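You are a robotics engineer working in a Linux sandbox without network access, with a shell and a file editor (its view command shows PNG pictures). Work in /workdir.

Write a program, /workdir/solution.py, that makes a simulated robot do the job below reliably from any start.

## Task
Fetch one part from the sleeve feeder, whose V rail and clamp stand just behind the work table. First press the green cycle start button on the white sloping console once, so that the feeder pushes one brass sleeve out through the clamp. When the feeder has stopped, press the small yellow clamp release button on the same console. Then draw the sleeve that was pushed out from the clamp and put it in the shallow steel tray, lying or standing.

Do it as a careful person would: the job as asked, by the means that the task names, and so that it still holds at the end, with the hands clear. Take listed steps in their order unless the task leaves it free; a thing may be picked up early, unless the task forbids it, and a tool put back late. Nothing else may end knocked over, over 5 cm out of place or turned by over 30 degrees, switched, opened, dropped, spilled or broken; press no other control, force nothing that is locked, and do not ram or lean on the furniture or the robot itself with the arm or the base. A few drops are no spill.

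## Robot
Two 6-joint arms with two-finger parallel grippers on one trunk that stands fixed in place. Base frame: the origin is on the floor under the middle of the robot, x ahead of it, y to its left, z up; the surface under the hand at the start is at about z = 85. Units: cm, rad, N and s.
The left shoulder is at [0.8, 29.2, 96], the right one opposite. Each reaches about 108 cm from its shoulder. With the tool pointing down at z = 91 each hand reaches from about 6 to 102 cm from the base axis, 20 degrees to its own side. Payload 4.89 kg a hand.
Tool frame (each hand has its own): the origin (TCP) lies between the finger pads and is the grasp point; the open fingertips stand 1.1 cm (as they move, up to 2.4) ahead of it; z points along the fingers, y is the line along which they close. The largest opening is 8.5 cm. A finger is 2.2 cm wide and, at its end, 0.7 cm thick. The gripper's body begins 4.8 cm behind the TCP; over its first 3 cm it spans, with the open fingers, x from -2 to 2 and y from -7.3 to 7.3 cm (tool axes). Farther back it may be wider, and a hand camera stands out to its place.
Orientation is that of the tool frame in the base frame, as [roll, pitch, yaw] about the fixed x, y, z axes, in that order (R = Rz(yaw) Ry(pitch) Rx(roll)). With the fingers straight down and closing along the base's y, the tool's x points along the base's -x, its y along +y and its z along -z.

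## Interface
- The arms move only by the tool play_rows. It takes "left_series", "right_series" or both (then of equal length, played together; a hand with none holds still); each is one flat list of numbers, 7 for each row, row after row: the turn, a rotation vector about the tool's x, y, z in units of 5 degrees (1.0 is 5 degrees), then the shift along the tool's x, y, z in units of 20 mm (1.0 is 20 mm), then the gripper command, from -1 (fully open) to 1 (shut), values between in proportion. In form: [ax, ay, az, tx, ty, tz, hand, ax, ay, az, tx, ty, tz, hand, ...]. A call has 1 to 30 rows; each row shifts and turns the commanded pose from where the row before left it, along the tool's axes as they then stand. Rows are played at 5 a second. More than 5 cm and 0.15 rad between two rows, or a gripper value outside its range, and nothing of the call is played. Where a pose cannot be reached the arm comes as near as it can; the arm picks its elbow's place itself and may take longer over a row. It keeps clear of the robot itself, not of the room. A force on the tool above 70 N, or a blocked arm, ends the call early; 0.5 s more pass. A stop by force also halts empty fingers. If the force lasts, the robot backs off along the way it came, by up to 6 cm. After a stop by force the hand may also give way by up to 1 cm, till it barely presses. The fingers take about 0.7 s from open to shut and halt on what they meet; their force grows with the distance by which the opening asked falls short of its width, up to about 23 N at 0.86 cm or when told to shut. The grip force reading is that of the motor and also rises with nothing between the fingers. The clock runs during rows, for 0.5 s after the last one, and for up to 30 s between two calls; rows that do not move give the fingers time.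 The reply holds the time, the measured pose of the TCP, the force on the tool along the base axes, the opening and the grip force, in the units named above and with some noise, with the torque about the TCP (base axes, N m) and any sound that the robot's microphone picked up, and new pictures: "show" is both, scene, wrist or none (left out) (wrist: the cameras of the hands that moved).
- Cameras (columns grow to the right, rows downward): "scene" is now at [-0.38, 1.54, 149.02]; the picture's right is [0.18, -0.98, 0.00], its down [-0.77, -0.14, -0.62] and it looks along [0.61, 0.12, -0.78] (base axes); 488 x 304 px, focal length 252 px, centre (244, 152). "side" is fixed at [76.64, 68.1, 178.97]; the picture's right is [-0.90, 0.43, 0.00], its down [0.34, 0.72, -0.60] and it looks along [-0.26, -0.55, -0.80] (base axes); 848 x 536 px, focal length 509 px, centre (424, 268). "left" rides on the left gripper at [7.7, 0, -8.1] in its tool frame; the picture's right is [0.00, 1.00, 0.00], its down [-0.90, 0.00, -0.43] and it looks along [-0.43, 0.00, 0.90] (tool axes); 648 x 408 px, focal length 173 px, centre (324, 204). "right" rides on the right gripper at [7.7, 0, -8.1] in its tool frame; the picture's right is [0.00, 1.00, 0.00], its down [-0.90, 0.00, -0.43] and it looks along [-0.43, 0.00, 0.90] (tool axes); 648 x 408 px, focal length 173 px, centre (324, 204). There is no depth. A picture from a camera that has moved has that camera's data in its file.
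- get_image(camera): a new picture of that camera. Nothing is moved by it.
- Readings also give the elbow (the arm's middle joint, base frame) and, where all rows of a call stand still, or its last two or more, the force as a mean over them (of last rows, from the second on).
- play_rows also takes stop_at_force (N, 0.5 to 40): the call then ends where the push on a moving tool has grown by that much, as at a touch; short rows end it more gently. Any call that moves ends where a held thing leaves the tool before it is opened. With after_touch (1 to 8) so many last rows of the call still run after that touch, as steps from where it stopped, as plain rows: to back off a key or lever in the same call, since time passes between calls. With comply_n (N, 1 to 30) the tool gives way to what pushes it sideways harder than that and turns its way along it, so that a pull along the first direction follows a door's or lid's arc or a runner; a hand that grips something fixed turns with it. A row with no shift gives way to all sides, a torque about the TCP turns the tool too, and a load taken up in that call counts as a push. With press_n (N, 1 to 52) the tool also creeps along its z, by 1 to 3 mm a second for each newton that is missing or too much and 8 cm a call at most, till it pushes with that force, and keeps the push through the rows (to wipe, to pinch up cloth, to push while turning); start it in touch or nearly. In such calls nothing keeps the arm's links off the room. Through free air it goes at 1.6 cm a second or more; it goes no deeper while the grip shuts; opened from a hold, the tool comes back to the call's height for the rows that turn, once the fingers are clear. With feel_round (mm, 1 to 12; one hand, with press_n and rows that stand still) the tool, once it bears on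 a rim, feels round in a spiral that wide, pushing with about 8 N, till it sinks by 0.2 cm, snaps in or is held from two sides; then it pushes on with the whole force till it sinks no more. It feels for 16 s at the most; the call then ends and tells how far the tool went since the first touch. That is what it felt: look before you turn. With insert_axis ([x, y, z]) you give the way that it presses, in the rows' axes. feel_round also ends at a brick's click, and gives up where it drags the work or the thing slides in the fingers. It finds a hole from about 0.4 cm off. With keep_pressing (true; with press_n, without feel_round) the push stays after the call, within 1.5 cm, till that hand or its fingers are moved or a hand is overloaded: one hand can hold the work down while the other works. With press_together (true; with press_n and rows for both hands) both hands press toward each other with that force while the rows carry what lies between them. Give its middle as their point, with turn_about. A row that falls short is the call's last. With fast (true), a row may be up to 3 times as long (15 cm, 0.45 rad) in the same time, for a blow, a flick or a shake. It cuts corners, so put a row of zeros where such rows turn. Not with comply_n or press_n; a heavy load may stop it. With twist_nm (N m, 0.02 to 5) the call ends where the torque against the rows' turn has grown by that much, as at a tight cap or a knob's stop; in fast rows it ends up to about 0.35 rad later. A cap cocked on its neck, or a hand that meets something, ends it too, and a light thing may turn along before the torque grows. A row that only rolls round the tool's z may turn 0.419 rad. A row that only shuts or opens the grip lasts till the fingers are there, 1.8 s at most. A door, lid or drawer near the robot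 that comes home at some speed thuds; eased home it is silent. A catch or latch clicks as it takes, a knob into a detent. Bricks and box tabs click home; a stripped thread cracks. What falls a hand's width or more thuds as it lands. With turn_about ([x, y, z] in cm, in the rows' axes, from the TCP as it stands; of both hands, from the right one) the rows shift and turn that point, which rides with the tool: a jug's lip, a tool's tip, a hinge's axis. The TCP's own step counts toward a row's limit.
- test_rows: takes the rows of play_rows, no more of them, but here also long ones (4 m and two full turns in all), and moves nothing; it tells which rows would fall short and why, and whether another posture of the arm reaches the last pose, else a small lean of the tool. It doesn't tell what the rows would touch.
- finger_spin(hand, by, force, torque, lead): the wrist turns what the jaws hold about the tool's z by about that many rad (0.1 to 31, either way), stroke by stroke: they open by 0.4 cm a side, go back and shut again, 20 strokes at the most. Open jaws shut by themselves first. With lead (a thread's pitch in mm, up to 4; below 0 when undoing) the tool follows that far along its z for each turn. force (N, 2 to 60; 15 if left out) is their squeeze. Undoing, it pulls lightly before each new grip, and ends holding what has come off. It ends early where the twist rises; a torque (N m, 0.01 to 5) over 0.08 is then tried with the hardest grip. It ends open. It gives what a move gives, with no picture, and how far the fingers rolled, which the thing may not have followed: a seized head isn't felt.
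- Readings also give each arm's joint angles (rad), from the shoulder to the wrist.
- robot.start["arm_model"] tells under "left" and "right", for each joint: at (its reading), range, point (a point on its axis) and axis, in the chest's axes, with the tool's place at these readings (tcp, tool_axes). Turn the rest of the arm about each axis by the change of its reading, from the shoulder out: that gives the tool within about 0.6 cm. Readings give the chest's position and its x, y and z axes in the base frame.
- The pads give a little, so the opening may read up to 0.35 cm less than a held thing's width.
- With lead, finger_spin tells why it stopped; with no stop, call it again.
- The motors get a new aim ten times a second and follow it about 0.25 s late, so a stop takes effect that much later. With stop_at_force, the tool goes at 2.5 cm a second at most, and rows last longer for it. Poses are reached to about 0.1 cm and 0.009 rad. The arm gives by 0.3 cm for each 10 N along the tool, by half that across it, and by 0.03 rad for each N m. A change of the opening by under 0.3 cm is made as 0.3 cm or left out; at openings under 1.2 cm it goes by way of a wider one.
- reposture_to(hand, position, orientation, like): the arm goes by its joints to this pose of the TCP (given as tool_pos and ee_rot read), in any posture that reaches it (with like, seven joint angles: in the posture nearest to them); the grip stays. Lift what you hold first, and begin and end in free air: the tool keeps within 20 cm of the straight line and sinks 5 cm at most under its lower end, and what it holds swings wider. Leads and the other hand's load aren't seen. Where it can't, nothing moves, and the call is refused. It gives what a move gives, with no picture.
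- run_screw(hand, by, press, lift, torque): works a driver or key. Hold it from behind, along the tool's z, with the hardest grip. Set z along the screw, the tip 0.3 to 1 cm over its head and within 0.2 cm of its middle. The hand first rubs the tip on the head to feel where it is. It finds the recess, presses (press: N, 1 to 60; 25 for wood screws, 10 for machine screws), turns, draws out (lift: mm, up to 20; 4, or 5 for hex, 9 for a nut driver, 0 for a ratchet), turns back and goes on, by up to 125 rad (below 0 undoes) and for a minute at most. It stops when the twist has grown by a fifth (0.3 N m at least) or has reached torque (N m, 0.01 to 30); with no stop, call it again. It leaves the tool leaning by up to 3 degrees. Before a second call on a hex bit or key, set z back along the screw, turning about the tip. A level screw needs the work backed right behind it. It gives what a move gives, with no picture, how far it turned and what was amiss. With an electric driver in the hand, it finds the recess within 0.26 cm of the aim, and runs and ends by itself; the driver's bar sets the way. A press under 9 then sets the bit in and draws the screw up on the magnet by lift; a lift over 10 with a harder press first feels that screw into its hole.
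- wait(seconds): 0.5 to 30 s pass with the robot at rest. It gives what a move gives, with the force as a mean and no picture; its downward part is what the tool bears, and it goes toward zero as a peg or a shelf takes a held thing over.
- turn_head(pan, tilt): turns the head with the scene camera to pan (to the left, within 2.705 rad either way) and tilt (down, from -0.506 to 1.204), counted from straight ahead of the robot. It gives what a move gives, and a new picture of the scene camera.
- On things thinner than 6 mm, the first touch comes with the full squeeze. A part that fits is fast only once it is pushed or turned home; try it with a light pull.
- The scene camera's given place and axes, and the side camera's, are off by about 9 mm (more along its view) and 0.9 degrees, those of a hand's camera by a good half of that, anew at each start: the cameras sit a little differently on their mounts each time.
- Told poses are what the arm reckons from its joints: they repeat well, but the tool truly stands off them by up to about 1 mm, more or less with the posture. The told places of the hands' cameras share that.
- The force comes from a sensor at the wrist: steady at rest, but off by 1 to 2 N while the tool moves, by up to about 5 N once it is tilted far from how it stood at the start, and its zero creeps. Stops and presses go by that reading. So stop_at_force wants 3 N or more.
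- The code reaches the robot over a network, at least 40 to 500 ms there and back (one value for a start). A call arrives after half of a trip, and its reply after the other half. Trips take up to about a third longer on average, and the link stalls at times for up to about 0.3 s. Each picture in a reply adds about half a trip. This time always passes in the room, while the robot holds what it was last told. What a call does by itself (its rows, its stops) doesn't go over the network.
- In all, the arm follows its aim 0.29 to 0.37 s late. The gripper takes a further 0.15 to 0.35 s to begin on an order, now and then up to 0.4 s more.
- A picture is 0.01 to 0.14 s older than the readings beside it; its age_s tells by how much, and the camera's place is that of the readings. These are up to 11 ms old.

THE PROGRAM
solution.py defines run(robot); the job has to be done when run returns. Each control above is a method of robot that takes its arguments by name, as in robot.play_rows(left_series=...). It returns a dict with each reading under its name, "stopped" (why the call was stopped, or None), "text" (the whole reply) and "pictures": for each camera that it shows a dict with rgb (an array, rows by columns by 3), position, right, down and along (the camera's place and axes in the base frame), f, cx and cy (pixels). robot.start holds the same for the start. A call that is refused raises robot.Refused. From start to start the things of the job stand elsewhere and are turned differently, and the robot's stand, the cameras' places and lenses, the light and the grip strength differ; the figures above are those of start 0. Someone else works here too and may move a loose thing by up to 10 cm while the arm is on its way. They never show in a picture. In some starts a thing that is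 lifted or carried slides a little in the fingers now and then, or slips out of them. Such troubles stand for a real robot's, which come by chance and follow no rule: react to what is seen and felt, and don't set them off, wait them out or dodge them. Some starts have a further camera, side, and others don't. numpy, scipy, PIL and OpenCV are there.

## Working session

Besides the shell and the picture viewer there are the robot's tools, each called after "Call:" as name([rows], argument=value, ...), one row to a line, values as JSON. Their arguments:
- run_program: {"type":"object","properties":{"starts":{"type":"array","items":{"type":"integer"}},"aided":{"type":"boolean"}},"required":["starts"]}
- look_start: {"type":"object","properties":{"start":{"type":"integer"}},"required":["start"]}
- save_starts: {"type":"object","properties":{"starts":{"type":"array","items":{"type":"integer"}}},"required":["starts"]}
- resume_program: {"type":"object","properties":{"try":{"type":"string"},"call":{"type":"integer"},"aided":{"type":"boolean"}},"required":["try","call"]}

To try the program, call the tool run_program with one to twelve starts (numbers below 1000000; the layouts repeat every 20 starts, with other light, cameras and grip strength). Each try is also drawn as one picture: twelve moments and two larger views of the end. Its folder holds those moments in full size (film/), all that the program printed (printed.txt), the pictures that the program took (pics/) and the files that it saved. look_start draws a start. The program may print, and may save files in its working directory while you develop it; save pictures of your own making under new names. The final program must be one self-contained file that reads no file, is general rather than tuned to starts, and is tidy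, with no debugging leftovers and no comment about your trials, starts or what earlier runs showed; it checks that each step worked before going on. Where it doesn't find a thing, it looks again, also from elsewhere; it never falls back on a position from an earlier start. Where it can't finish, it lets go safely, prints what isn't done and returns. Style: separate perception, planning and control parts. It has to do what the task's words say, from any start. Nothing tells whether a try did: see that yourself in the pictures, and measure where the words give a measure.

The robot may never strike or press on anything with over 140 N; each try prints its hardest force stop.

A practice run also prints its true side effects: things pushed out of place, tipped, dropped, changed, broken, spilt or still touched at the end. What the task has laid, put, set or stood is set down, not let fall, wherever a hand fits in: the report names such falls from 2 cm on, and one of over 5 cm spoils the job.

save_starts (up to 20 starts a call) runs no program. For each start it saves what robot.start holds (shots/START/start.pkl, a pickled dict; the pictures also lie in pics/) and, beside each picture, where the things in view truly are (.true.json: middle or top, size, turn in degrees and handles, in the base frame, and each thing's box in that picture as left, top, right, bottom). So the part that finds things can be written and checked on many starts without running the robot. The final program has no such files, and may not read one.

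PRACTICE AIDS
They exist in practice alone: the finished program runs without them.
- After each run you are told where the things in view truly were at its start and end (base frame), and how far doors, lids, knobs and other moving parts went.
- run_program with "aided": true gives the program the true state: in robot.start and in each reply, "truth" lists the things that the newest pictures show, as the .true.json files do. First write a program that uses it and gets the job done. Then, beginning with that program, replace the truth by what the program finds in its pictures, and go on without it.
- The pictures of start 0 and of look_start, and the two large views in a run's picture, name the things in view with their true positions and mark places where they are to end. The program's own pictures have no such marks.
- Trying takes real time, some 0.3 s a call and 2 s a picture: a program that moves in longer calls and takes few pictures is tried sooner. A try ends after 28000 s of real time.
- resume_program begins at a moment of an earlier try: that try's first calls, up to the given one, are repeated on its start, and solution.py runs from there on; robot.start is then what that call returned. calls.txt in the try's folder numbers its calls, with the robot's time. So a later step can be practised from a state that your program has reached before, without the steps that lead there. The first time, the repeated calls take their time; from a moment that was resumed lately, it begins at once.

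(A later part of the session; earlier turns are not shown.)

```bash
cd /workdir; python3 -c "
import pickle,json,glob
for s in range(20):
    d=pickle.load(open(f'shots/{s}/start.pkl','rb'))
    T={}
    for f in glob.glob(f'shots/{s}/pics/*.true.json'):
        j=json.load(open(f))
        if isinstance(j,dict): j=j.get('things',j)
        for t in j: T[t['name']]=t
    print(s,list(d['pictures']),d['left_tool_pos'],d['right_tool_pos'],d['chest position'],d['head pan, tilt'])
    for n,t in T.items(): print('   ',{k:v for k,v in t.items() if 'box' not in k})
"
```

```text
0 ['scene', 'right', 'left', 'side'] [35.62, 15.49, 127.14] [36.89, -11.99, 127.91] [0.02, -0.01, 95.99] [0.185, 0.897]
    {'name': 'cycle start button', 'centre': [82.5, 3.2, 95.8], 'handles': [[82.2, 3.2, 96.3]], 'moves': 'slides', 'axis': [0.54, 0.0, -0.84], 'now': -0.0, 'shut_open': [0.0, 0.4]}
    {'name': 'clamp release button', 'centre': [82.5, -12.0, 95.8], 'handles': [[82.2, -12.0, 96.3]], 'moves': 'slides', 'axis': [0.54, 0.0, -0.84], 'now': -0.0, 'shut_open': [0.0, 0.4]}
    {'name': 'brass sleeve', 'centre': [93.5, 38.3, 104.8], 'size': [5.3, 5.3, 6.7], 'yaw': 180.0, 'tilt': 90, 'foot_top_z': [102.1, 107.5]}
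    {'name': 'blank tray', 'top': [33.5, 27.1, 85.4], 'size': [20.9, 18.4], 'yaw': 91.0}
    {'name': 'steel tray', 'centre': [33.5, 27.1, 86.1], 'size': [21.5, 19.0, 2.2], 'yaw': 91.0, 'tilt': 0, 'foot_top_z': [85.0, 87.2]}
    {'name': 'gauge plunger', 'centre': [61.0, -41.0, 105.2], 'handles': [[61.0, -41.0, 112.1]], 'moves': 'slides', 'axis': [0.0, 0.0, -1.0], 'now': -0.0, 'shut_open': [0.0, 5.2]}
    {'name': 'parts scale tare button', 'centre': [52.9, -6.5, 86.9], 'handles': [[52.9, -6.5, 87.1]], 'moves': 'slides', 'axis': [0.0, 0.0, -1.0], 'now': -0.0, 'shut_open': [0.0, 0.2]}
    {'name': 'turned brass sleeve', 'centre': [57.0, 18.0, 88.3], 'size': [5.3, 5.3, 6.7], 'yaw': 20.0, 'tilt': 0, 'foot_top_z': [85.0, 91.7]}
1 ['scene', 'right', 'left', 'side'] [42.4, 21.24, 127.35] [42.31, -21.39, 125.19] [0.01, -0.0, 95.99] [-0.12, 0.894]
    {'name': 'cycle start button', 'centre': [87.5, 3.2, 95.8], 'handles': [[87.2, 3.2, 96.3]], 'moves': 'slides', 'axis': [0.54, 0.0, -0.84], 'now': -0.0, 'shut_open': [0.0, 0.4]}
    {'name': 'clamp release button', 'centre': [87.5, -12.0, 95.8], 'handles': [[87.2, -12.0, 96.3]], 'moves': 'slides', 'axis': [0.54, 0.0, -0.84], 'now': -0.0, 'shut_open': [0.0, 0.4]}
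    {'name': 'brass sleeve', 'centre': [98.5, 38.3, 104.8], 'size': [5.3, 5.3, 6.7], 'yaw': 180.0, 'tilt': 90, 'foot_top_z': [102.1, 107.5]}
    {'name': 'blank tray', 'top': [39.3, 10.9, 85.4], 'size': [20.9, 18.4], 'yaw': -62.0}
    {'name': 'gauge plunger', 'centre': [66.0, -41.0, 105.2], 'handles': [[66.0, -41.0, 112.1]], 'moves': 'slides', 'axis': [0.0, 0.0, -1.0], 'now': -0.0, 'shut_open': [0.0, 5.2]}
    {'name': 'steel tray', 'centre': [39.3, 10.9, 86.1], 'size': [21.5, 19.0, 2.2], 'yaw': -62.0, 'tilt': 0, 'foot_top_z': [85.0, 87.2]}
    {'name': 'turned brass sleeve', 'centre': [62.0, 18.0, 88.3], 'size': [5.3, 5.3, 6.7], 'yaw': 20.0, 'tilt': 0, 'foot_top_z': [85.0, 91.7]}
    {'name': 'parts scale tare button', 'centre': [57.9, -6.5, 86.9], 'handles': [[57.9, -6.5, 87.1]], 'moves': 'slides', 'axis': [0.0, 0.0, -1.0], 'now': -0.0, 'shut_open': [0.0, 0.2]}
2 ['scene', 'right', 'left', 'side'] [37.62, 9.32, 129.34] [51.87, -29.11, 122.32] [-0.0, 0.0, 95.98] [-0.147, 0.848]
    {'name': 'cycle start button', 'centre': [92.5, -1.8, 95.8], 'handles': [[92.2, -1.8, 96.3]], 'moves': 'slides', 'axis': [0.54, 0.0, -0.84], 'now': -0.0, 'shut_open': [0.0, 0.4]}
    {'name': 'clamp release button', 'centre': [92.5, -17.0, 95.8], 'handles': [[92.2, -17.0, 96.3]], 'moves': 'slides', 'axis': [0.54, 0.0, -0.84], 'now': -0.0, 'shut_open': [0.0, 0.4]}
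    {'name': 'brass sleeve', 'centre': [103.5, 33.3, 104.8], 'size': [5.3, 5.3, 6.7], 'yaw': 180.0, 'tilt': 90, 'foot_top_z': [102.1, 107.5]}
    {'name': 'blank tray', 'top': [45.6, -17.1, 85.4], 'size': [20.9, 18.4], 'yaw': 178.0}
    {'name': 'gauge plunger', 'centre': [71.0, -46.0, 105.2], 'handles': [[71.0, -46.0, 112.1]], 'moves': 'slides', 'axis': [0.0, 0.0, -1.0], 'now': -0.0, 'shut_open': [0.0, 5.2]}
    {'name': 'steel tray', 'centre': [45.6, -17.1, 86.1], 'size': [21.5, 19.0, 2.2], 'yaw': 178.0, 'tilt': 0, 'foot_top_z': [85.0, 87.2]}
    {'name': 'parts scale tare button', 'centre': [62.9, -11.5, 86.9], 'handles': [[62.9, -11.5, 87.1]], 'moves': 'slides', 'axis': [0.0, 0.0, -1.0], 'now': -0.0, 'shut_open': [0.0, 0.2]}
    {'name': 'cleaning cloth', 'centre': [71.0, -27.0, 85.3], 'corners': [[77.7, -32.9, 85.2], [76.9, -20.5, 85.1], [64.3, -21.1, 85.1], [65.3, -33.6, 85.1]], 'top_z': 86.9, 'own_corners': [[64.3, -21.1, 85.1], [64.2, -21.7, 85.3], [64.6, -21.6, 85.4], [64.9, -21.2, 85.6]], 'lies_open': 0.27}
3 ['scene', 'right', 'left', 'side'] [37.18, 11.04, 129.85] [35.1, -16.47, 128.48] [-0.0, 0.0, 96.02] [-0.099, 0.784]
    {'name': 'cycle start button', 'centre': [87.5, 3.2, 95.8], 'handles': [[87.2, 3.2, 96.3]], 'moves': 'slides', 'axis': [0.54, 0.0, -0.84], 'now': -0.0, 'shut_open': [0.0, 0.4]}
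    {'name': 'clamp release button', 'centre': [87.5, -12.0, 95.8], 'handles': [[87.2, -12.0, 96.3]], 'moves': 'slides', 'axis': [0.54, 0.0, -0.84], 'now': -0.0, 'shut_open': [0.0, 0.4]}
    {'name': 'brass sleeve', 'centre': [98.5, 38.3, 104.8], 'size': [5.3, 5.3, 6.7], 'yaw': -180.0, 'tilt': 90, 'foot_top_z': [102.1, 107.5]}
    {'name': 'blank tray', 'top': [39.9, -5.6, 85.4], 'size': [20.9, 18.4], 'yaw': -18.0}
    {'name': 'steel tray', 'centre': [39.9, -5.6, 86.1], 'size': [21.5, 19.0, 2.2], 'yaw': -18.0, 'tilt': 0, 'foot_top_z': [85.0, 87.2]}
4 ['scene', 'right', 'left', 'side'] [46.02, 11.46, 121.15] [47.18, -30.3, 123.89] [0.0, -0.0, 96.0] [0.079, 0.719]
    {'name': 'cycle start button', 'centre': [87.5, -1.8, 95.8], 'handles': [[87.2, -1.8, 96.3]], 'moves': 'slides', 'axis': [0.54, 0.0, -0.84], 'now': -0.0, 'shut_open': [0.0, 0.4]}
    {'name': 'clamp release button', 'centre': [87.5, -17.0, 95.8], 'handles': [[87.2, -17.0, 96.3]], 'moves': 'slides', 'axis': [0.54, 0.0, -0.84], 'now': -0.0, 'shut_open': [0.0, 0.4]}
    {'name': 'brass sleeve', 'centre': [98.5, 33.3, 104.8], 'size': [5.3, 5.3, 6.7], 'yaw': -180.0, 'tilt': 90, 'foot_top_z': [102.1, 107.5]}
    {'name': 'blank tray', 'top': [40.9, -1.3, 85.4], 'size': [20.9, 18.4], 'yaw': -81.0}
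    {'name': 'gauge plunger', 'centre': [66.0, -46.0, 105.2], 'handles': [[66.0, -46.0, 112.1]], 'moves': 'slides', 'axis': [0.0, 0.0, -1.0], 'now': -0.0, 'shut_open': [0.0, 5.2]}
    {'name': 'turned brass sleeve', 'centre': [73.5, 12.0, 88.3], 'size': [5.3, 5.3, 6.7], 'yaw': 67.0, 'tilt': 0, 'foot_top_z': [85.0, 91.7]}
    {'name': 'steel tray', 'centre': [40.9, -1.3, 86.1], 'size': [21.5, 19.0, 2.2], 'yaw': -81.0, 'tilt': 0, 'foot_top_z': [85.0, 87.2]}
    {'name': 'parts scale tare button', 'centre': [57.9, -11.5, 86.9], 'handles': [[57.9, -11.5, 87.1]], 'moves': 'slides', 'axis': [0.0, 0.0, -1.0], 'now': -0.0, 'shut_open': [0.0, 0.2]}
    {'name': 'cleaning cloth', 'centre': [66.0, -27.0, 85.3], 'corners': [[72.7, -32.9, 85.2], [71.9, -20.4, 85.1], [59.3, -21.1, 85.1], [60.3, -33.6, 85.1]], 'top_z': 86.9, 'own_corners': [[59.3, -21.1, 85.1], [59.2, -21.7, 85.3], [59.6, -21.6, 85.4], [59.9, -21.2, 85.6]], 'lies_open': 0.27}
    {'name': 'parts scale', 'centre': [66.5, -6.0, 85.9], 'size': [17.0, 22.0, 1.8], 'yaw': -90.0, 'tilt': 0, 'foot_top_z': [85.0, 86.8]}
5 ['scene', 'right', 'left', 'side'] [37.42, 10.21, 130.29] [51.31, -31.62, 122.49] [0.01, 0.01, 95.99] [0.208, 0.806]
    {'name': 'cycle start button', 'centre': [87.5, 3.2, 95.8], 'handles': [[87.2, 3.2, 96.3]], 'moves': 'slides', 'axis': [0.54, 0.0, -0.84], 'now': -0.0, 'shut_open': [0.0, 0.4]}
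    {'name': 'clamp release button', 'centre': [87.5, -12.0, 95.8], 'handles': [[87.2, -12.0, 96.3]], 'moves': 'slides', 'axis': [0.54, 0.0, -0.84], 'now': -0.0, 'shut_open': [0.0, 0.4]}
    {'name': 'brass sleeve', 'centre': [98.5, 38.3, 104.8], 'size': [5.3, 5.3, 6.7], 'yaw': 180.0, 'tilt': 90, 'foot_top_z': [102.1, 107.5]}
    {'name': 'blank tray', 'top': [41.1, -6.5, 85.4], 'size': [20.9, 18.4], 'yaw': -114.0}
    {'name': 'gauge plunger', 'centre': [66.0, -41.0, 105.2], 'handles': [[66.0, -41.0, 112.1]], 'moves': 'slides', 'axis': [0.0, 0.0, -1.0], 'now': -0.0, 'shut_open': [0.0, 5.2]}
    {'name': 'cleaning cloth', 'centre': [66.0, -22.0, 85.3], 'corners': [[72.7, -27.9, 85.2], [71.9, -15.4, 85.1], [59.3, -16.1, 85.1], [60.3, -28.6, 85.1]], 'top_z': 86.9, 'own_corners': [[59.3, -16.1, 85.1], [59.2, -16.7, 85.3], [59.6, -16.6, 85.4], [59.9, -16.2, 85.6]], 'lies_open': 0.27}
    {'name': 'feeder emergency stop', 'centre': [83.3, -26.8, 95.9], 'handles': [[82.9, -26.8, 96.4]], 'moves': 'slides', 'axis': [0.54, 0.0, -0.84], 'now': 0.0, 'shut_open': [0.0, 0.8]}
    {'name': 'offcut tin', 'centre': [61.0, -53.5, 88.0], 'size': [8.6, 8.4, 6.0], 'yaw': -90.0, 'tilt': 0, 'foot_top_z': [85.0, 91.0]}
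    {'name': 'press ram', 'centre': [74.0, -63.0, 103.0], 'moves': 'slides', 'axis': [0.0, 0.0, -1.0], 'now': 0.0, 'shut_open': [0.0, 3.6]}
    {'name': 'brass offcut', 'centre': [63.0, -53.9, 85.7], 'size': [3.4, 1.6, 0.7], 'yaw': -82.0, 'tilt': 0, 'foot_top_z': [85.4, 86.1]}
    {'name': 'parts scale tare button', 'centre': [57.9, -6.5, 86.9], 'handles': [[57.9, -6.5, 87.1]], 'moves': 'slides', 'axis': [0.0, 0.0, -1.0], 'now': -0.0, 'shut_open': [0.0, 0.2]}
    {'name': 'press lever', 'centre': [75.7, -67.6, 114.8], 'handles': [[74.4, -67.6, 122.0]], 'moves': 'turns', 'axis': [0.0, -1.0, 0.0], 'pivot': [77.5, -66.2, 104.5], 'now': -0.0, 'shut_open': [0.0, 80.0]}
    {'name': 'ram out button', 'centre': [82.0, -19.6, 92.2], 'handles': [[81.7, -19.6, 92.7]], 'moves': 'slides', 'axis': [0.54, 0.0, -0.84], 'now': -0.0, 'shut_open': [0.0, 0.4]}
6 ['scene', 'right', 'left', 'side'] [44.34, 16.87, 121.82] [44.15, -17.38, 123.44] [-0.01, -0.01, 96.01] [0.155, 0.778]
    {'name': 'cycle start button', 'centre': [87.5, 3.2, 95.8], 'handles': [[87.2, 3.2, 96.3]], 'moves': 'slides', 'axis': [0.54, 0.0, -0.84], 'now': -0.0, 'shut_open': [0.0, 0.4]}
    {'name': 'clamp release button', 'centre': [87.5, -12.0, 95.8], 'handles': [[87.2, -12.0, 96.3]], 'moves': 'slides', 'axis': [0.54, 0.0, -0.84], 'now': -0.0, 'shut_open': [0.0, 0.4]}
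    {'name': 'brass sleeve', 'centre': [98.5, 38.3, 104.8], 'size': [5.3, 5.3, 6.7], 'yaw': -180.0, 'tilt': 90, 'foot_top_z': [102.1, 107.5]}
    {'name': 'blank tray', 'top': [40.3, 13.6, 85.4], 'size': [20.9, 18.4], 'yaw': 176.0}
    {'name': 'steel tray', 'centre': [40.3, 13.6, 86.1], 'size': [21.5, 19.0, 2.2], 'yaw': 176.0, 'tilt': 0, 'foot_top_z': [85.0, 87.2]}
    {'name': 'gauge plunger', 'centre': [66.0, -41.0, 105.2], 'handles': [[66.0, -41.0, 112.1]], 'moves': 'slides', 'axis': [0.0, 0.0, -1.0], 'now': -0.0, 'shut_open': [0.0, 5.2]}
    {'name': 'turned brass sleeve', 'centre': [73.5, 17.0, 88.3], 'size': [5.3, 5.3, 6.7], 'yaw': 67.0, 'tilt': 0, 'foot_top_z': [85.0, 91.7]}
    {'name': 'parts scale tare button', 'centre': [57.9, -6.5, 86.9], 'handles': [[57.9, -6.5, 87.1]], 'moves': 'slides', 'axis': [0.0, 0.0, -1.0], 'now': -0.0, 'shut_open': [0.0, 0.2]}
    {'name': 'cleaning cloth', 'centre': [66.0, -22.0, 85.3], 'corners': [[72.7, -27.9, 85.2], [71.9, -15.4, 85.1], [59.3, -16.1, 85.1], [60.3, -28.6, 85.1]], 'top_z': 86.9, 'own_corners': [[59.3, -16.1, 85.1], [59.2, -16.7, 85.3], [59.6, -16.6, 85.4], [59.9, -16.2, 85.6]], 'lies_open': 0.27}
7 ['scene', 'right', 'left', 'side'] [45.69, 12.78, 121.5] [44.05, -17.54, 124.36] [-0.0, -0.0, 95.99] [0.281, 0.841]
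    {'name': 'cycle start button', 'centre': [92.5, 3.2, 95.8], 'handles': [[92.2, 3.2, 96.3]], 'moves': 'slides', 'axis': [0.54, 0.0, -0.84], 'now': -0.0, 'shut_open': [0.0, 0.4]}
    {'name': 'clamp release button', 'centre': [92.5, -12.0, 95.8], 'handles': [[92.2, -12.0, 96.3]], 'moves': 'slides', 'axis': [0.54, 0.0, -0.84], 'now': -0.0, 'shut_open': [0.0, 0.4]}
    {'name': 'brass sleeve', 'centre': [103.5, 38.3, 104.8], 'size': [5.3, 5.3, 6.7], 'yaw': 180.0, 'tilt': 90, 'foot_top_z': [102.1, 107.5]}
    {'name': 'blank tray', 'top': [44.2, 2.1, 85.4], 'size': [20.9, 18.4], 'yaw': -44.0}
    {'name': 'steel tray', 'centre': [44.2, 2.1, 86.1], 'size': [21.5, 19.0, 2.2], 'yaw': -44.0, 'tilt': 0, 'foot_top_z': [85.0, 87.2]}
    {'name': 'turned brass sleeve', 'centre': [67.0, 18.0, 88.3], 'size': [5.3, 5.3, 6.7], 'yaw': 20.0, 'tilt': 0, 'foot_top_z': [85.0, 91.7]}
    {'name': 'gauge plunger', 'centre': [71.0, -41.0, 105.2], 'handles': [[71.0, -41.0, 112.1]], 'moves': 'slides', 'axis': [0.0, 0.0, -1.0], 'now': -0.0, 'shut_open': [0.0, 5.2]}
    {'name': 'parts scale tare button', 'centre': [62.9, -6.5, 86.9], 'handles': [[62.9, -6.5, 87.1]], 'moves': 'slides', 'axis': [0.0, 0.0, -1.0], 'now': -0.0, 'shut_open': [0.0, 0.2]}
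8 ['scene', 'right', 'left', 'side'] [36.22, 14.01, 129.29] [44.13, -17.34, 124.25] [0.01, -0.0, 96.02] [0.003, 0.761]
    {'name': 'cycle start button', 'centre': [87.5, 3.2, 95.8], 'handles': [[87.2, 3.2, 96.3]], 'moves': 'slides', 'axis': [0.54, 0.0, -0.84], 'now': -0.0, 'shut_open': [0.0, 0.4]}
    {'name': 'clamp release button', 'centre': [87.5, -12.0, 95.8], 'handles': [[87.2, -12.0, 96.3]], 'moves': 'slides', 'axis': [0.54, 0.0, -0.84], 'now': -0.0, 'shut_open': [0.0, 0.4]}
    {'name': 'brass sleeve', 'centre': [98.5, 38.3, 104.8], 'size': [5.3, 5.3, 6.7], 'yaw': 180.0, 'tilt': 90, 'foot_top_z': [102.1, 107.5]}
    {'name': 'blank tray', 'top': [36.7, 20.1, 85.4], 'size': [20.9, 18.4], 'yaw': -90.0}
    {'name': 'gauge plunger', 'centre': [66.0, -41.0, 105.2], 'handles': [[66.0, -41.0, 112.1]], 'moves': 'slides', 'axis': [0.0, 0.0, -1.0], 'now': -0.0, 'shut_open': [0.0, 5.2]}
    {'name': 'parts scale tare button', 'centre': [57.9, -6.5, 86.9], 'handles': [[57.9, -6.5, 87.1]], 'moves': 'slides', 'axis': [0.0, 0.0, -1.0], 'now': -0.0, 'shut_open': [0.0, 0.2]}
    {'name': 'steel tray', 'centre': [36.7, 20.1, 86.1], 'size': [21.5, 19.0, 2.2], 'yaw': -90.0, 'tilt': 0, 'foot_top_z': [85.0, 87.2]}
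    {'name': 'cleaning cloth', 'centre': [66.0, -22.0, 85.3], 'corners': [[72.7, -27.9, 85.2], [71.9, -15.4, 85.1], [59.3, -16.1, 85.1], [60.3, -28.6, 85.1]], 'top_z': 86.9, 'own_corners': [[59.3, -16.1, 85.1], [59.2, -16.7, 85.3], [59.6, -16.6, 85.4], [59.9, -16.2, 85.6]], 'lies_open': 0.27}
9 ['scene', 'right', 'left', 'side'] [43.57, 18.79, 126.5] [37.79, -8.92, 126.46] [0.01, 0.0, 96.0] [0.26, 0.723]
    {'name': 'cycle start button', 'centre': [82.5, 8.2, 95.8], 'handles': [[82.2, 8.2, 96.3]], 'moves': 'slides', 'axis': [0.54, 0.0, -0.84], 'now': -0.0, 'shut_open': [0.0, 0.4]}
    {'name': 'clamp release button', 'centre': [82.5, -7.0, 95.8], 'handles': [[82.2, -7.0, 96.3]], 'moves': 'slides', 'axis': [0.54, 0.0, -0.84], 'now': -0.0, 'shut_open': [0.0, 0.4]}
    {'name': 'brass sleeve', 'centre': [93.5, 43.3, 104.8], 'size': [5.3, 5.3, 6.7], 'yaw': -180.0, 'tilt': 90, 'foot_top_z': [102.1, 107.5]}
    {'name': 'blank tray', 'top': [36.8, 32.7, 85.4], 'size': [20.9, 18.4], 'yaw': 28.0}
    {'name': 'turned brass sleeve', 'centre': [57.0, 23.0, 88.3], 'size': [5.3, 5.3, 6.7], 'yaw': 20.0, 'tilt': 0, 'foot_top_z': [85.0, 91.7]}
    {'name': 'gauge plunger', 'centre': [61.0, -36.0, 105.2], 'handles': [[61.0, -36.0, 112.1]], 'moves': 'slides', 'axis': [0.0, 0.0, -1.0], 'now': -0.0, 'shut_open': [0.0, 5.2]}
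    {'name': 'steel tray', 'centre': [36.8, 32.7, 86.1], 'size': [21.5, 19.0, 2.2], 'yaw': 28.0, 'tilt': 0, 'foot_top_z': [85.0, 87.2]}
10 ['scene', 'right', 'left', 'side'] [41.95, 22.2, 126.35] [43.75, -18.35, 123.76] [-0.01, 0.02, 96.0] [-0.072, 0.733]
    {'name': 'cycle start button', 'centre': [92.5, 8.2, 95.8], 'handles': [[92.2, 8.2, 96.3]], 'moves': 'slides', 'axis': [0.54, 0.0, -0.84], 'now': -0.0, 'shut_open': [0.0, 0.4]}
    {'name': 'clamp release button', 'centre': [92.5, -7.0, 95.8], 'handles': [[92.2, -7.0, 96.3]], 'moves': 'slides', 'axis': [0.54, 0.0, -0.84], 'now': -0.0, 'shut_open': [0.0, 0.4]}
    {'name': 'brass sleeve', 'centre': [103.5, 43.3, 104.8], 'size': [5.3, 5.3, 6.7], 'yaw': -180.0, 'tilt': 90, 'foot_top_z': [102.1, 107.5]}
    {'name': 'blank tray', 'top': [42.9, 2.2, 85.4], 'size': [20.9, 18.4], 'yaw': -114.0}
    {'name': 'gauge plunger', 'centre': [71.0, -36.0, 105.2], 'handles': [[71.0, -36.0, 112.1]], 'moves': 'slides', 'axis': [0.0, 0.0, -1.0], 'now': -0.0, 'shut_open': [0.0, 5.2]}
    {'name': 'steel tray', 'centre': [42.9, 2.2, 86.1], 'size': [21.5, 19.0, 2.2], 'yaw': -114.0, 'tilt': 0, 'foot_top_z': [85.0, 87.2]}
    {'name': 'parts scale tare button', 'centre': [62.9, -1.5, 86.9], 'handles': [[62.9, -1.5, 87.1]], 'moves': 'slides', 'axis': [0.0, 0.0, -1.0], 'now': -0.0, 'shut_open': [0.0, 0.2]}
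11 ['scene', 'right', 'left', 'side'] [34.43, 17.83, 130.22] [44.68, -16.2, 122.12] [-0.0, 0.02, 96.0] [0.234, 0.705]
    {'name': 'cycle start button', 'centre': [92.5, 8.2, 95.8], 'handles': [[92.2, 8.2, 96.3]], 'moves': 'slides', 'axis': [0.54, 0.0, -0.84], 'now': -0.0, 'shut_open': [0.0, 0.4]}
    {'name': 'clamp release button', 'centre': [92.5, -7.0, 95.8], 'handles': [[92.2, -7.0, 96.3]], 'moves': 'slides', 'axis': [0.54, 0.0, -0.84], 'now': -0.0, 'shut_open': [0.0, 0.4]}
    {'name': 'brass sleeve', 'centre': [103.5, 43.3, 104.8], 'size': [5.3, 5.3, 6.7], 'yaw': -180.0, 'tilt': 90, 'foot_top_z': [102.1, 107.5]}
    {'name': 'blank tray', 'top': [43.3, 31.6, 85.4], 'size': [20.9, 18.4], 'yaw': -13.0}
    {'name': 'gauge plunger', 'centre': [71.0, -36.0, 105.2], 'handles': [[71.0, -36.0, 112.1]], 'moves': 'slides', 'axis': [0.0, 0.0, -1.0], 'now': -0.0, 'shut_open': [0.0, 5.2]}
    {'name': 'parts scale tare button', 'centre': [62.9, -1.5, 86.9], 'handles': [[62.9, -1.5, 87.1]], 'moves': 'slides', 'axis': [0.0, 0.0, -1.0], 'now': -0.0, 'shut_open': [0.0, 0.2]}
12 ['scene', 'right', 'left', 'side'] [50.25, 24.7, 120.98] [44.0, -17.63, 125.81] [-0.0, -0.0, 96.0] [0.223, 0.754]
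    {'name': 'cycle start button', 'centre': [92.5, 3.2, 95.8], 'handles': [[92.2, 3.2, 96.3]], 'moves': 'slides', 'axis': [0.54, 0.0, -0.84], 'now': -0.0, 'shut_open': [0.0, 0.4]}
    {'name': 'clamp release button', 'centre': [92.5, -12.0, 95.8], 'handles': [[92.2, -12.0, 96.3]], 'moves': 'slides', 'axis': [0.54, 0.0, -0.84], 'now': -0.0, 'shut_open': [0.0, 0.4]}
    {'name': 'brass sleeve', 'centre': [103.5, 38.3, 104.8], 'size': [5.3, 5.3, 6.7], 'yaw': 180.0, 'tilt': 90, 'foot_top_z': [102.1, 107.5]}
    {'name': 'blank tray', 'top': [46.7, 9.0, 85.4], 'size': [20.9, 18.4], 'yaw': -171.0}
    {'name': 'turned brass sleeve', 'centre': [74.4, 45.0, 88.9], 'size': [5.3, 5.3, 6.7], 'yaw': -74.0, 'tilt': 0, 'foot_top_z': [85.6, 92.3]}
    {'name': 'steel tray', 'centre': [46.7, 9.0, 86.1], 'size': [21.5, 19.0, 2.2], 'yaw': -171.0, 'tilt': 0, 'foot_top_z': [85.0, 87.2]}
    {'name': 'gauge plunger', 'centre': [71.0, -41.0, 105.2], 'handles': [[71.0, -41.0, 112.1]], 'moves': 'slides', 'axis': [0.0, 0.0, -1.0], 'now': -0.0, 'shut_open': [0.0, 5.2]}
    {'name': 'pocket tray', 'centre': [70.5, 37.5, 85.8], 'size': [23.0, 16.0, 1.6], 'yaw': -90.0, 'tilt': 0, 'foot_top_z': [85.0, 86.6]}
    {'name': 'parts scale tare button', 'centre': [62.9, -6.5, 86.9], 'handles': [[62.9, -6.5, 87.1]], 'moves': 'slides', 'axis': [0.0, 0.0, -1.0], 'now': -0.0, 'shut_open': [0.0, 0.2]}
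13 ['scene', 'right', 'left', 'side'] [38.05, 7.99, 124.83] [49.01, -27.19, 124.47] [0.0, 0.0, 96.01] [-0.099, 0.841]
    {'name': 'cycle start button', 'centre': [87.5, -1.8, 95.8], 'handles': [[87.2, -1.8, 96.3]], 'moves': 'slides', 'axis': [0.54, 0.0, -0.84], 'now': -0.0, 'shut_open': [0.0, 0.4]}
    {'name': 'clamp release button', 'centre': [87.5, -17.0, 95.8], 'handles': [[87.2, -17.0, 96.3]], 'moves': 'slides', 'axis': [0.54, 0.0, -0.84], 'now': -0.0, 'shut_open': [0.0, 0.4]}
    {'name': 'brass sleeve', 'centre': [98.5, 33.3, 104.8], 'size': [5.3, 5.3, 6.7], 'yaw': 180.0, 'tilt': 90, 'foot_top_z': [102.1, 107.5]}
    {'name': 'blank tray', 'top': [39.5, 2.7, 85.4], 'size': [20.9, 18.4], 'yaw': -25.0}
    {'name': 'gauge plunger', 'centre': [66.0, -46.0, 105.2], 'handles': [[66.0, -46.0, 112.1]], 'moves': 'slides', 'axis': [0.0, 0.0, -1.0], 'now': -0.0, 'shut_open': [0.0, 5.2]}
    {'name': 'steel tray', 'centre': [39.5, 2.7, 86.1], 'size': [21.5, 19.0, 2.2], 'yaw': -25.0, 'tilt': 0, 'foot_top_z': [85.0, 87.2]}
    {'name': 'parts scale tare button', 'centre': [57.9, -11.5, 86.9], 'handles': [[57.9, -11.5, 87.1]], 'moves': 'slides', 'axis': [0.0, 0.0, -1.0], 'now': -0.0, 'shut_open': [0.0, 0.2]}
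    {'name': 'cleaning cloth', 'centre': [66.0, -27.0, 85.3], 'corners': [[72.7, -32.9, 85.2], [71.9, -20.4, 85.1], [59.3, -21.1, 85.1], [60.3, -33.6, 85.1]], 'top_z': 86.9, 'own_corners': [[59.3, -21.1, 85.1], [59.2, -21.7, 85.3], [59.6, -21.6, 85.4], [59.9, -21.2, 85.6]], 'lies_open': 0.27}
    {'name': 'turned brass sleeve', 'centre': [62.0, 13.0, 88.3], 'size': [5.3, 5.3, 6.7], 'yaw': 20.0, 'tilt': 0, 'foot_top_z': [85.0, 91.7]}
    {'name': 'feeder emergency stop', 'centre': [83.3, -31.8, 95.9], 'handles': [[82.9, -31.8, 96.4]], 'moves': 'slides', 'axis': [0.54, 0.0, -0.84], 'now': 0.0, 'shut_open': [0.0, 0.8]}
14 ['scene', 'right', 'left', 'side'] [49.42, 26.41, 124.03] [44.36, -17.06, 122.17] [-0.01, -0.0, 96.01] [0.34, 0.925]
    {'name': 'cycle start button', 'centre': [87.5, 3.2, 95.8], 'handles': [[87.2, 3.2, 96.3]], 'moves': 'slides', 'axis': [0.54, 0.0, -0.84], 'now': -0.0, 'shut_open': [0.0, 0.4]}
    {'name': 'clamp release button', 'centre': [87.5, -12.0, 95.8], 'handles': [[87.2, -12.0, 96.3]], 'moves': 'slides', 'axis': [0.54, 0.0, -0.84], 'now': -0.0, 'shut_open': [0.0, 0.4]}
    {'name': 'brass sleeve', 'centre': [98.5, 38.3, 104.8], 'size': [5.3, 5.3, 6.7], 'yaw': -180.0, 'tilt': 90, 'foot_top_z': [102.1, 107.5]}
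    {'name': 'blank tray', 'top': [39.8, 28.6, 85.4], 'size': [20.9, 18.4], 'yaw': -127.0}
    {'name': 'gauge plunger', 'centre': [66.0, -41.0, 105.2], 'handles': [[66.0, -41.0, 112.1]], 'moves': 'slides', 'axis': [0.0, 0.0, -1.0], 'now': -0.0, 'shut_open': [0.0, 5.2]}
    {'name': 'turned brass sleeve', 'centre': [69.4, 45.0, 88.9], 'size': [5.3, 5.3, 6.7], 'yaw': -74.0, 'tilt': 0, 'foot_top_z': [85.6, 92.3]}
    {'name': 'parts scale tare button', 'centre': [57.9, -6.5, 86.9], 'handles': [[57.9, -6.5, 87.1]], 'moves': 'slides', 'axis': [0.0, 0.0, -1.0], 'now': -0.0, 'shut_open': [0.0, 0.2]}
    {'name': 'steel tray', 'centre': [39.8, 28.6, 86.1], 'size': [21.5, 19.0, 2.2], 'yaw': -127.0, 'tilt': 0, 'foot_top_z': [85.0, 87.2]}
    {'name': 'cleaning cloth', 'centre': [66.0, -22.0, 85.3], 'corners': [[72.7, -27.9, 85.2], [71.9, -15.4, 85.1], [59.3, -16.1, 85.1], [60.3, -28.6, 85.1]], 'top_z': 86.9, 'own_corners': [[59.3, -16.1, 85.1], [59.2, -16.7, 85.3], [59.6, -16.6, 85.4], [59.9, -16.2, 85.6]], 'lies_open': 0.27}
    {'name': 'pocket tray', 'centre': [65.5, 37.5, 85.8], 'size': [23.0, 16.0, 1.6], 'yaw': -90.0, 'tilt': 0, 'foot_top_z': [85.0, 86.6]}
15 ['scene', 'right', 'left', 'side'] [36.8, 12.2, 126.99] [34.97, -16.86, 128.55] [0.01, -0.0, 96.0] [-0.033, 0.913]
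    {'name': 'cycle start button', 'centre': [87.5, 3.2, 95.8], 'handles': [[87.2, 3.2, 96.3]], 'moves': 'slides', 'axis': [0.54, 0.0, -0.84], 'now': -0.0, 'shut_open': [0.0, 0.4]}
    {'name': 'clamp release button', 'centre': [87.5, -12.0, 95.8], 'handles': [[87.2, -12.0, 96.3]], 'moves': 'slides', 'axis': [0.54, 0.0, -0.84], 'now': -0.0, 'shut_open': [0.0, 0.4]}
    {'name': 'brass sleeve', 'centre': [98.5, 38.3, 104.8], 'size': [5.3, 5.3, 6.7], 'yaw': -180.0, 'tilt': 90, 'foot_top_z': [102.1, 107.5]}
    {'name': 'blank tray', 'top': [39.6, -4.8, 85.4], 'size': [20.9, 18.4], 'yaw': 106.0}
    {'name': 'steel tray', 'centre': [39.6, -4.8, 86.1], 'size': [21.5, 19.0, 2.2], 'yaw': 106.0, 'tilt': 0, 'foot_top_z': [85.0, 87.2]}
16 ['scene', 'right', 'left', 'side'] [35.8, 14.83, 129.52] [37.05, -11.51, 129.42] [-0.01, 0.0, 95.99] [0.073, 0.833]
    {'name': 'cycle start button', 'centre': [82.5, 3.2, 95.8], 'handles': [[82.2, 3.2, 96.3]], 'moves': 'slides', 'axis': [0.54, 0.0, -0.84], 'now': -0.0, 'shut_open': [0.0, 0.4]}
    {'name': 'clamp release button', 'centre': [82.5, -12.0, 95.8], 'handles': [[82.2, -12.0, 96.3]], 'moves': 'slides', 'axis': [0.54, 0.0, -0.84], 'now': -0.0, 'shut_open': [0.0, 0.4]}
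    {'name': 'brass sleeve', 'centre': [93.5, 38.3, 104.8], 'size': [5.3, 5.3, 6.7], 'yaw': 180.0, 'tilt': 90, 'foot_top_z': [102.1, 107.5]}
    {'name': 'blank tray', 'top': [35.7, 24.8, 85.4], 'size': [20.9, 18.4], 'yaw': -57.0}
17 ['scene', 'right', 'left', 'side'] [35.69, 15.2, 128.74] [43.31, -19.4, 125.63] [0.02, -0.0, 95.98] [0.052, 0.728]
    {'name': 'cycle start button', 'centre': [92.5, 3.2, 95.8], 'handles': [[92.2, 3.2, 96.3]], 'moves': 'slides', 'axis': [0.54, 0.0, -0.84], 'now': -0.0, 'shut_open': [0.0, 0.4]}
    {'name': 'clamp release button', 'centre': [92.5, -12.0, 95.8], 'handles': [[92.2, -12.0, 96.3]], 'moves': 'slides', 'axis': [0.54, 0.0, -0.84], 'now': -0.0, 'shut_open': [0.0, 0.4]}
    {'name': 'brass sleeve', 'centre': [103.5, 38.3, 104.8], 'size': [5.3, 5.3, 6.7], 'yaw': 180.0, 'tilt': 90, 'foot_top_z': [102.1, 107.5]}
    {'name': 'blank tray', 'top': [43.2, 27.3, 85.4], 'size': [20.9, 18.4], 'yaw': -8.0}
    {'name': 'gauge plunger', 'centre': [71.0, -41.0, 105.2], 'handles': [[71.0, -41.0, 112.1]], 'moves': 'slides', 'axis': [0.0, 0.0, -1.0], 'now': -0.0, 'shut_open': [0.0, 5.2]}
18 ['scene', 'right', 'left', 'side'] [51.13, 23.01, 119.89] [44.18, -17.27, 126.03] [-0.0, -0.01, 96.0] [0.387, 0.728]
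    {'name': 'cycle start button', 'centre': [87.5, -1.8, 95.8], 'handles': [[87.2, -1.8, 96.3]], 'moves': 'slides', 'axis': [0.54, 0.0, -0.84], 'now': -0.0, 'shut_open': [0.0, 0.4]}
    {'name': 'clamp release button', 'centre': [87.5, -17.0, 95.8], 'handles': [[87.2, -17.0, 96.3]], 'moves': 'slides', 'axis': [0.54, 0.0, -0.84], 'now': -0.0, 'shut_open': [0.0, 0.4]}
    {'name': 'brass sleeve', 'centre': [62.5, 51.0, 88.3], 'size': [5.3, 5.3, 6.7], 'yaw': 145.0, 'tilt': 0, 'foot_top_z': [85.0, 91.7]}
    {'name': 'blank tray', 'top': [37.1, 23.6, 85.4], 'size': [20.9, 18.4], 'yaw': 81.0}
    {'name': 'turned brass sleeve', 'centre': [73.5, 12.0, 88.3], 'size': [5.3, 5.3, 6.7], 'yaw': 67.0, 'tilt': 0, 'foot_top_z': [85.0, 91.7]}
    {'name': 'steel tray', 'centre': [37.1, 23.6, 86.1], 'size': [21.5, 19.0, 2.2], 'yaw': 81.0, 'tilt': 0, 'foot_top_z': [85.0, 87.2]}
    {'name': 'pocket tray', 'centre': [65.5, 32.5, 85.8], 'size': [23.0, 16.0, 1.6], 'yaw': -90.0, 'tilt': 0, 'foot_top_z': [85.0, 86.6]}
    {'name': 'gauge plunger', 'centre': [66.0, -46.0, 105.2], 'handles': [[66.0, -46.0, 112.1]], 'moves': 'slides', 'axis': [0.0, 0.0, -1.0], 'now': -0.0, 'shut_open': [0.0, 5.2]}
    {'name': 'parts scale tare button', 'centre': [57.9, -11.5, 86.9], 'handles': [[57.9, -11.5, 87.1]], 'moves': 'slides', 'axis': [0.0, 0.0, -1.0], 'now': -0.0, 'shut_open': [0.0, 0.2]}
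    {'name': 'blue-ringed brass sleeve', 'centre': [80.0, 21.5, 88.2], 'size': [5.3, 5.3, 6.4], 'yaw': -121.0, 'tilt': 0, 'foot_top_z': [85.0, 91.3]}
19 ['scene', 'right', 'left', 'side'] [42.28, 21.53, 125.51] [45.11, -14.57, 122.64] [-0.01, -0.0, 95.98] [0.03, 0.827]
    {'name': 'cycle start button', 'centre': [87.5, 3.2, 95.8], 'handles': [[87.2, 3.2, 96.3]], 'moves': 'slides', 'axis': [0.54, 0.0, -0.84], 'now': -0.0, 'shut_open': [0.0, 0.4]}
    {'name': 'clamp release button', 'centre': [87.5, -12.0, 95.8], 'handles': [[87.2, -12.0, 96.3]], 'moves': 'slides', 'axis': [0.54, 0.0, -0.84], 'now': -0.0, 'shut_open': [0.0, 0.4]}
    {'name': 'brass sleeve', 'centre': [98.5, 38.3, 104.8], 'size': [5.3, 5.3, 6.7], 'yaw': 180.0, 'tilt': 90, 'foot_top_z': [102.1, 107.5]}
    {'name': 'blank tray', 'top': [39.1, 18.0, 85.4], 'size': [20.9, 18.4], 'yaw': -129.0}
    {'name': 'gauge plunger', 'centre': [66.0, -41.0, 105.2], 'handles': [[66.0, -41.0, 112.1]], 'moves': 'slides', 'axis': [0.0, 0.0, -1.0], 'now': -0.0, 'shut_open': [0.0, 5.2]}
    {'name': 'parts scale tare button', 'centre': [57.9, -6.5, 86.9], 'handles': [[57.9, -6.5, 87.1]], 'moves': 'slides', 'axis': [0.0, 0.0, -1.0], 'now': -0.0, 'shut_open': [0.0, 0.2]}
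    {'name': 'steel tray', 'centre': [39.1, 18.0, 86.1], 'size': [21.5, 19.0, 2.2], 'yaw': -129.0, 'tilt': 0, 'foot_top_z': [85.0, 87.2]}
    {'name': 'turned brass sleeve', 'centre': [62.0, 18.0, 88.3], 'size': [5.3, 5.3, 6.7], 'yaw': 20.0, 'tilt': 0, 'foot_top_z': [85.0, 91.7]}
    {'name': 'cleaning cloth', 'centre': [66.0, -22.0, 85.3], 'corners': [[72.7, -27.9, 85.2], [71.9, -15.4, 85.1], [59.3, -16.1, 85.1], [60.3, -28.6, 85.1]], 'top_z': 86.9, 'own_corners': [[59.3, -16.1, 85.1], [59.2, -16.7, 85.3], [59.6, -16.6, 85.4], [59.9, -16.2, 85.6]], 'lies_open': 0.27}
    {'name': 'parts scale', 'centre': [66.5, -1.0, 85.9], 'size': [17.0, 22.0, 1.8], 'yaw': -90.0, 'tilt': 0, 'foot_top_z': [85.0, 86.8]}
```

```bash
cd /workdir; mkdir -p dev; cat > dev/m.py <<'E'
import pickle,numpy as np,cv2
def sheet(cam,starts,cols,out,sc=1):
    ims=[]
    for s in starts:
        d=pickle.load(open(f'shots/{s}/start.pkl','rb'))
        im=d['pictures'][cam]['rgb'][:,:,::-1].copy()
        im=cv2.resize(im,None,fx=sc,fy=sc,interpolation=cv2.INTER_CUBIC)
        cv2.putText(im,str(s),(5,20),0,0.7,(0,255,255),2); ims.append(im)
    while len(ims)%cols: ims.append(ims[0]*0)
    cv2.imwrite(out,np.vstack([np.hstack(ims[i:i+cols]) for i in range(0,len(ims),cols)]))
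sheet('scene',range(20),4,'dev/scene_all.png')
sheet('side',[1,2,4,9],2,'dev/side_a.png')
E
python3 dev/m.py
```

```text
(no output)
```

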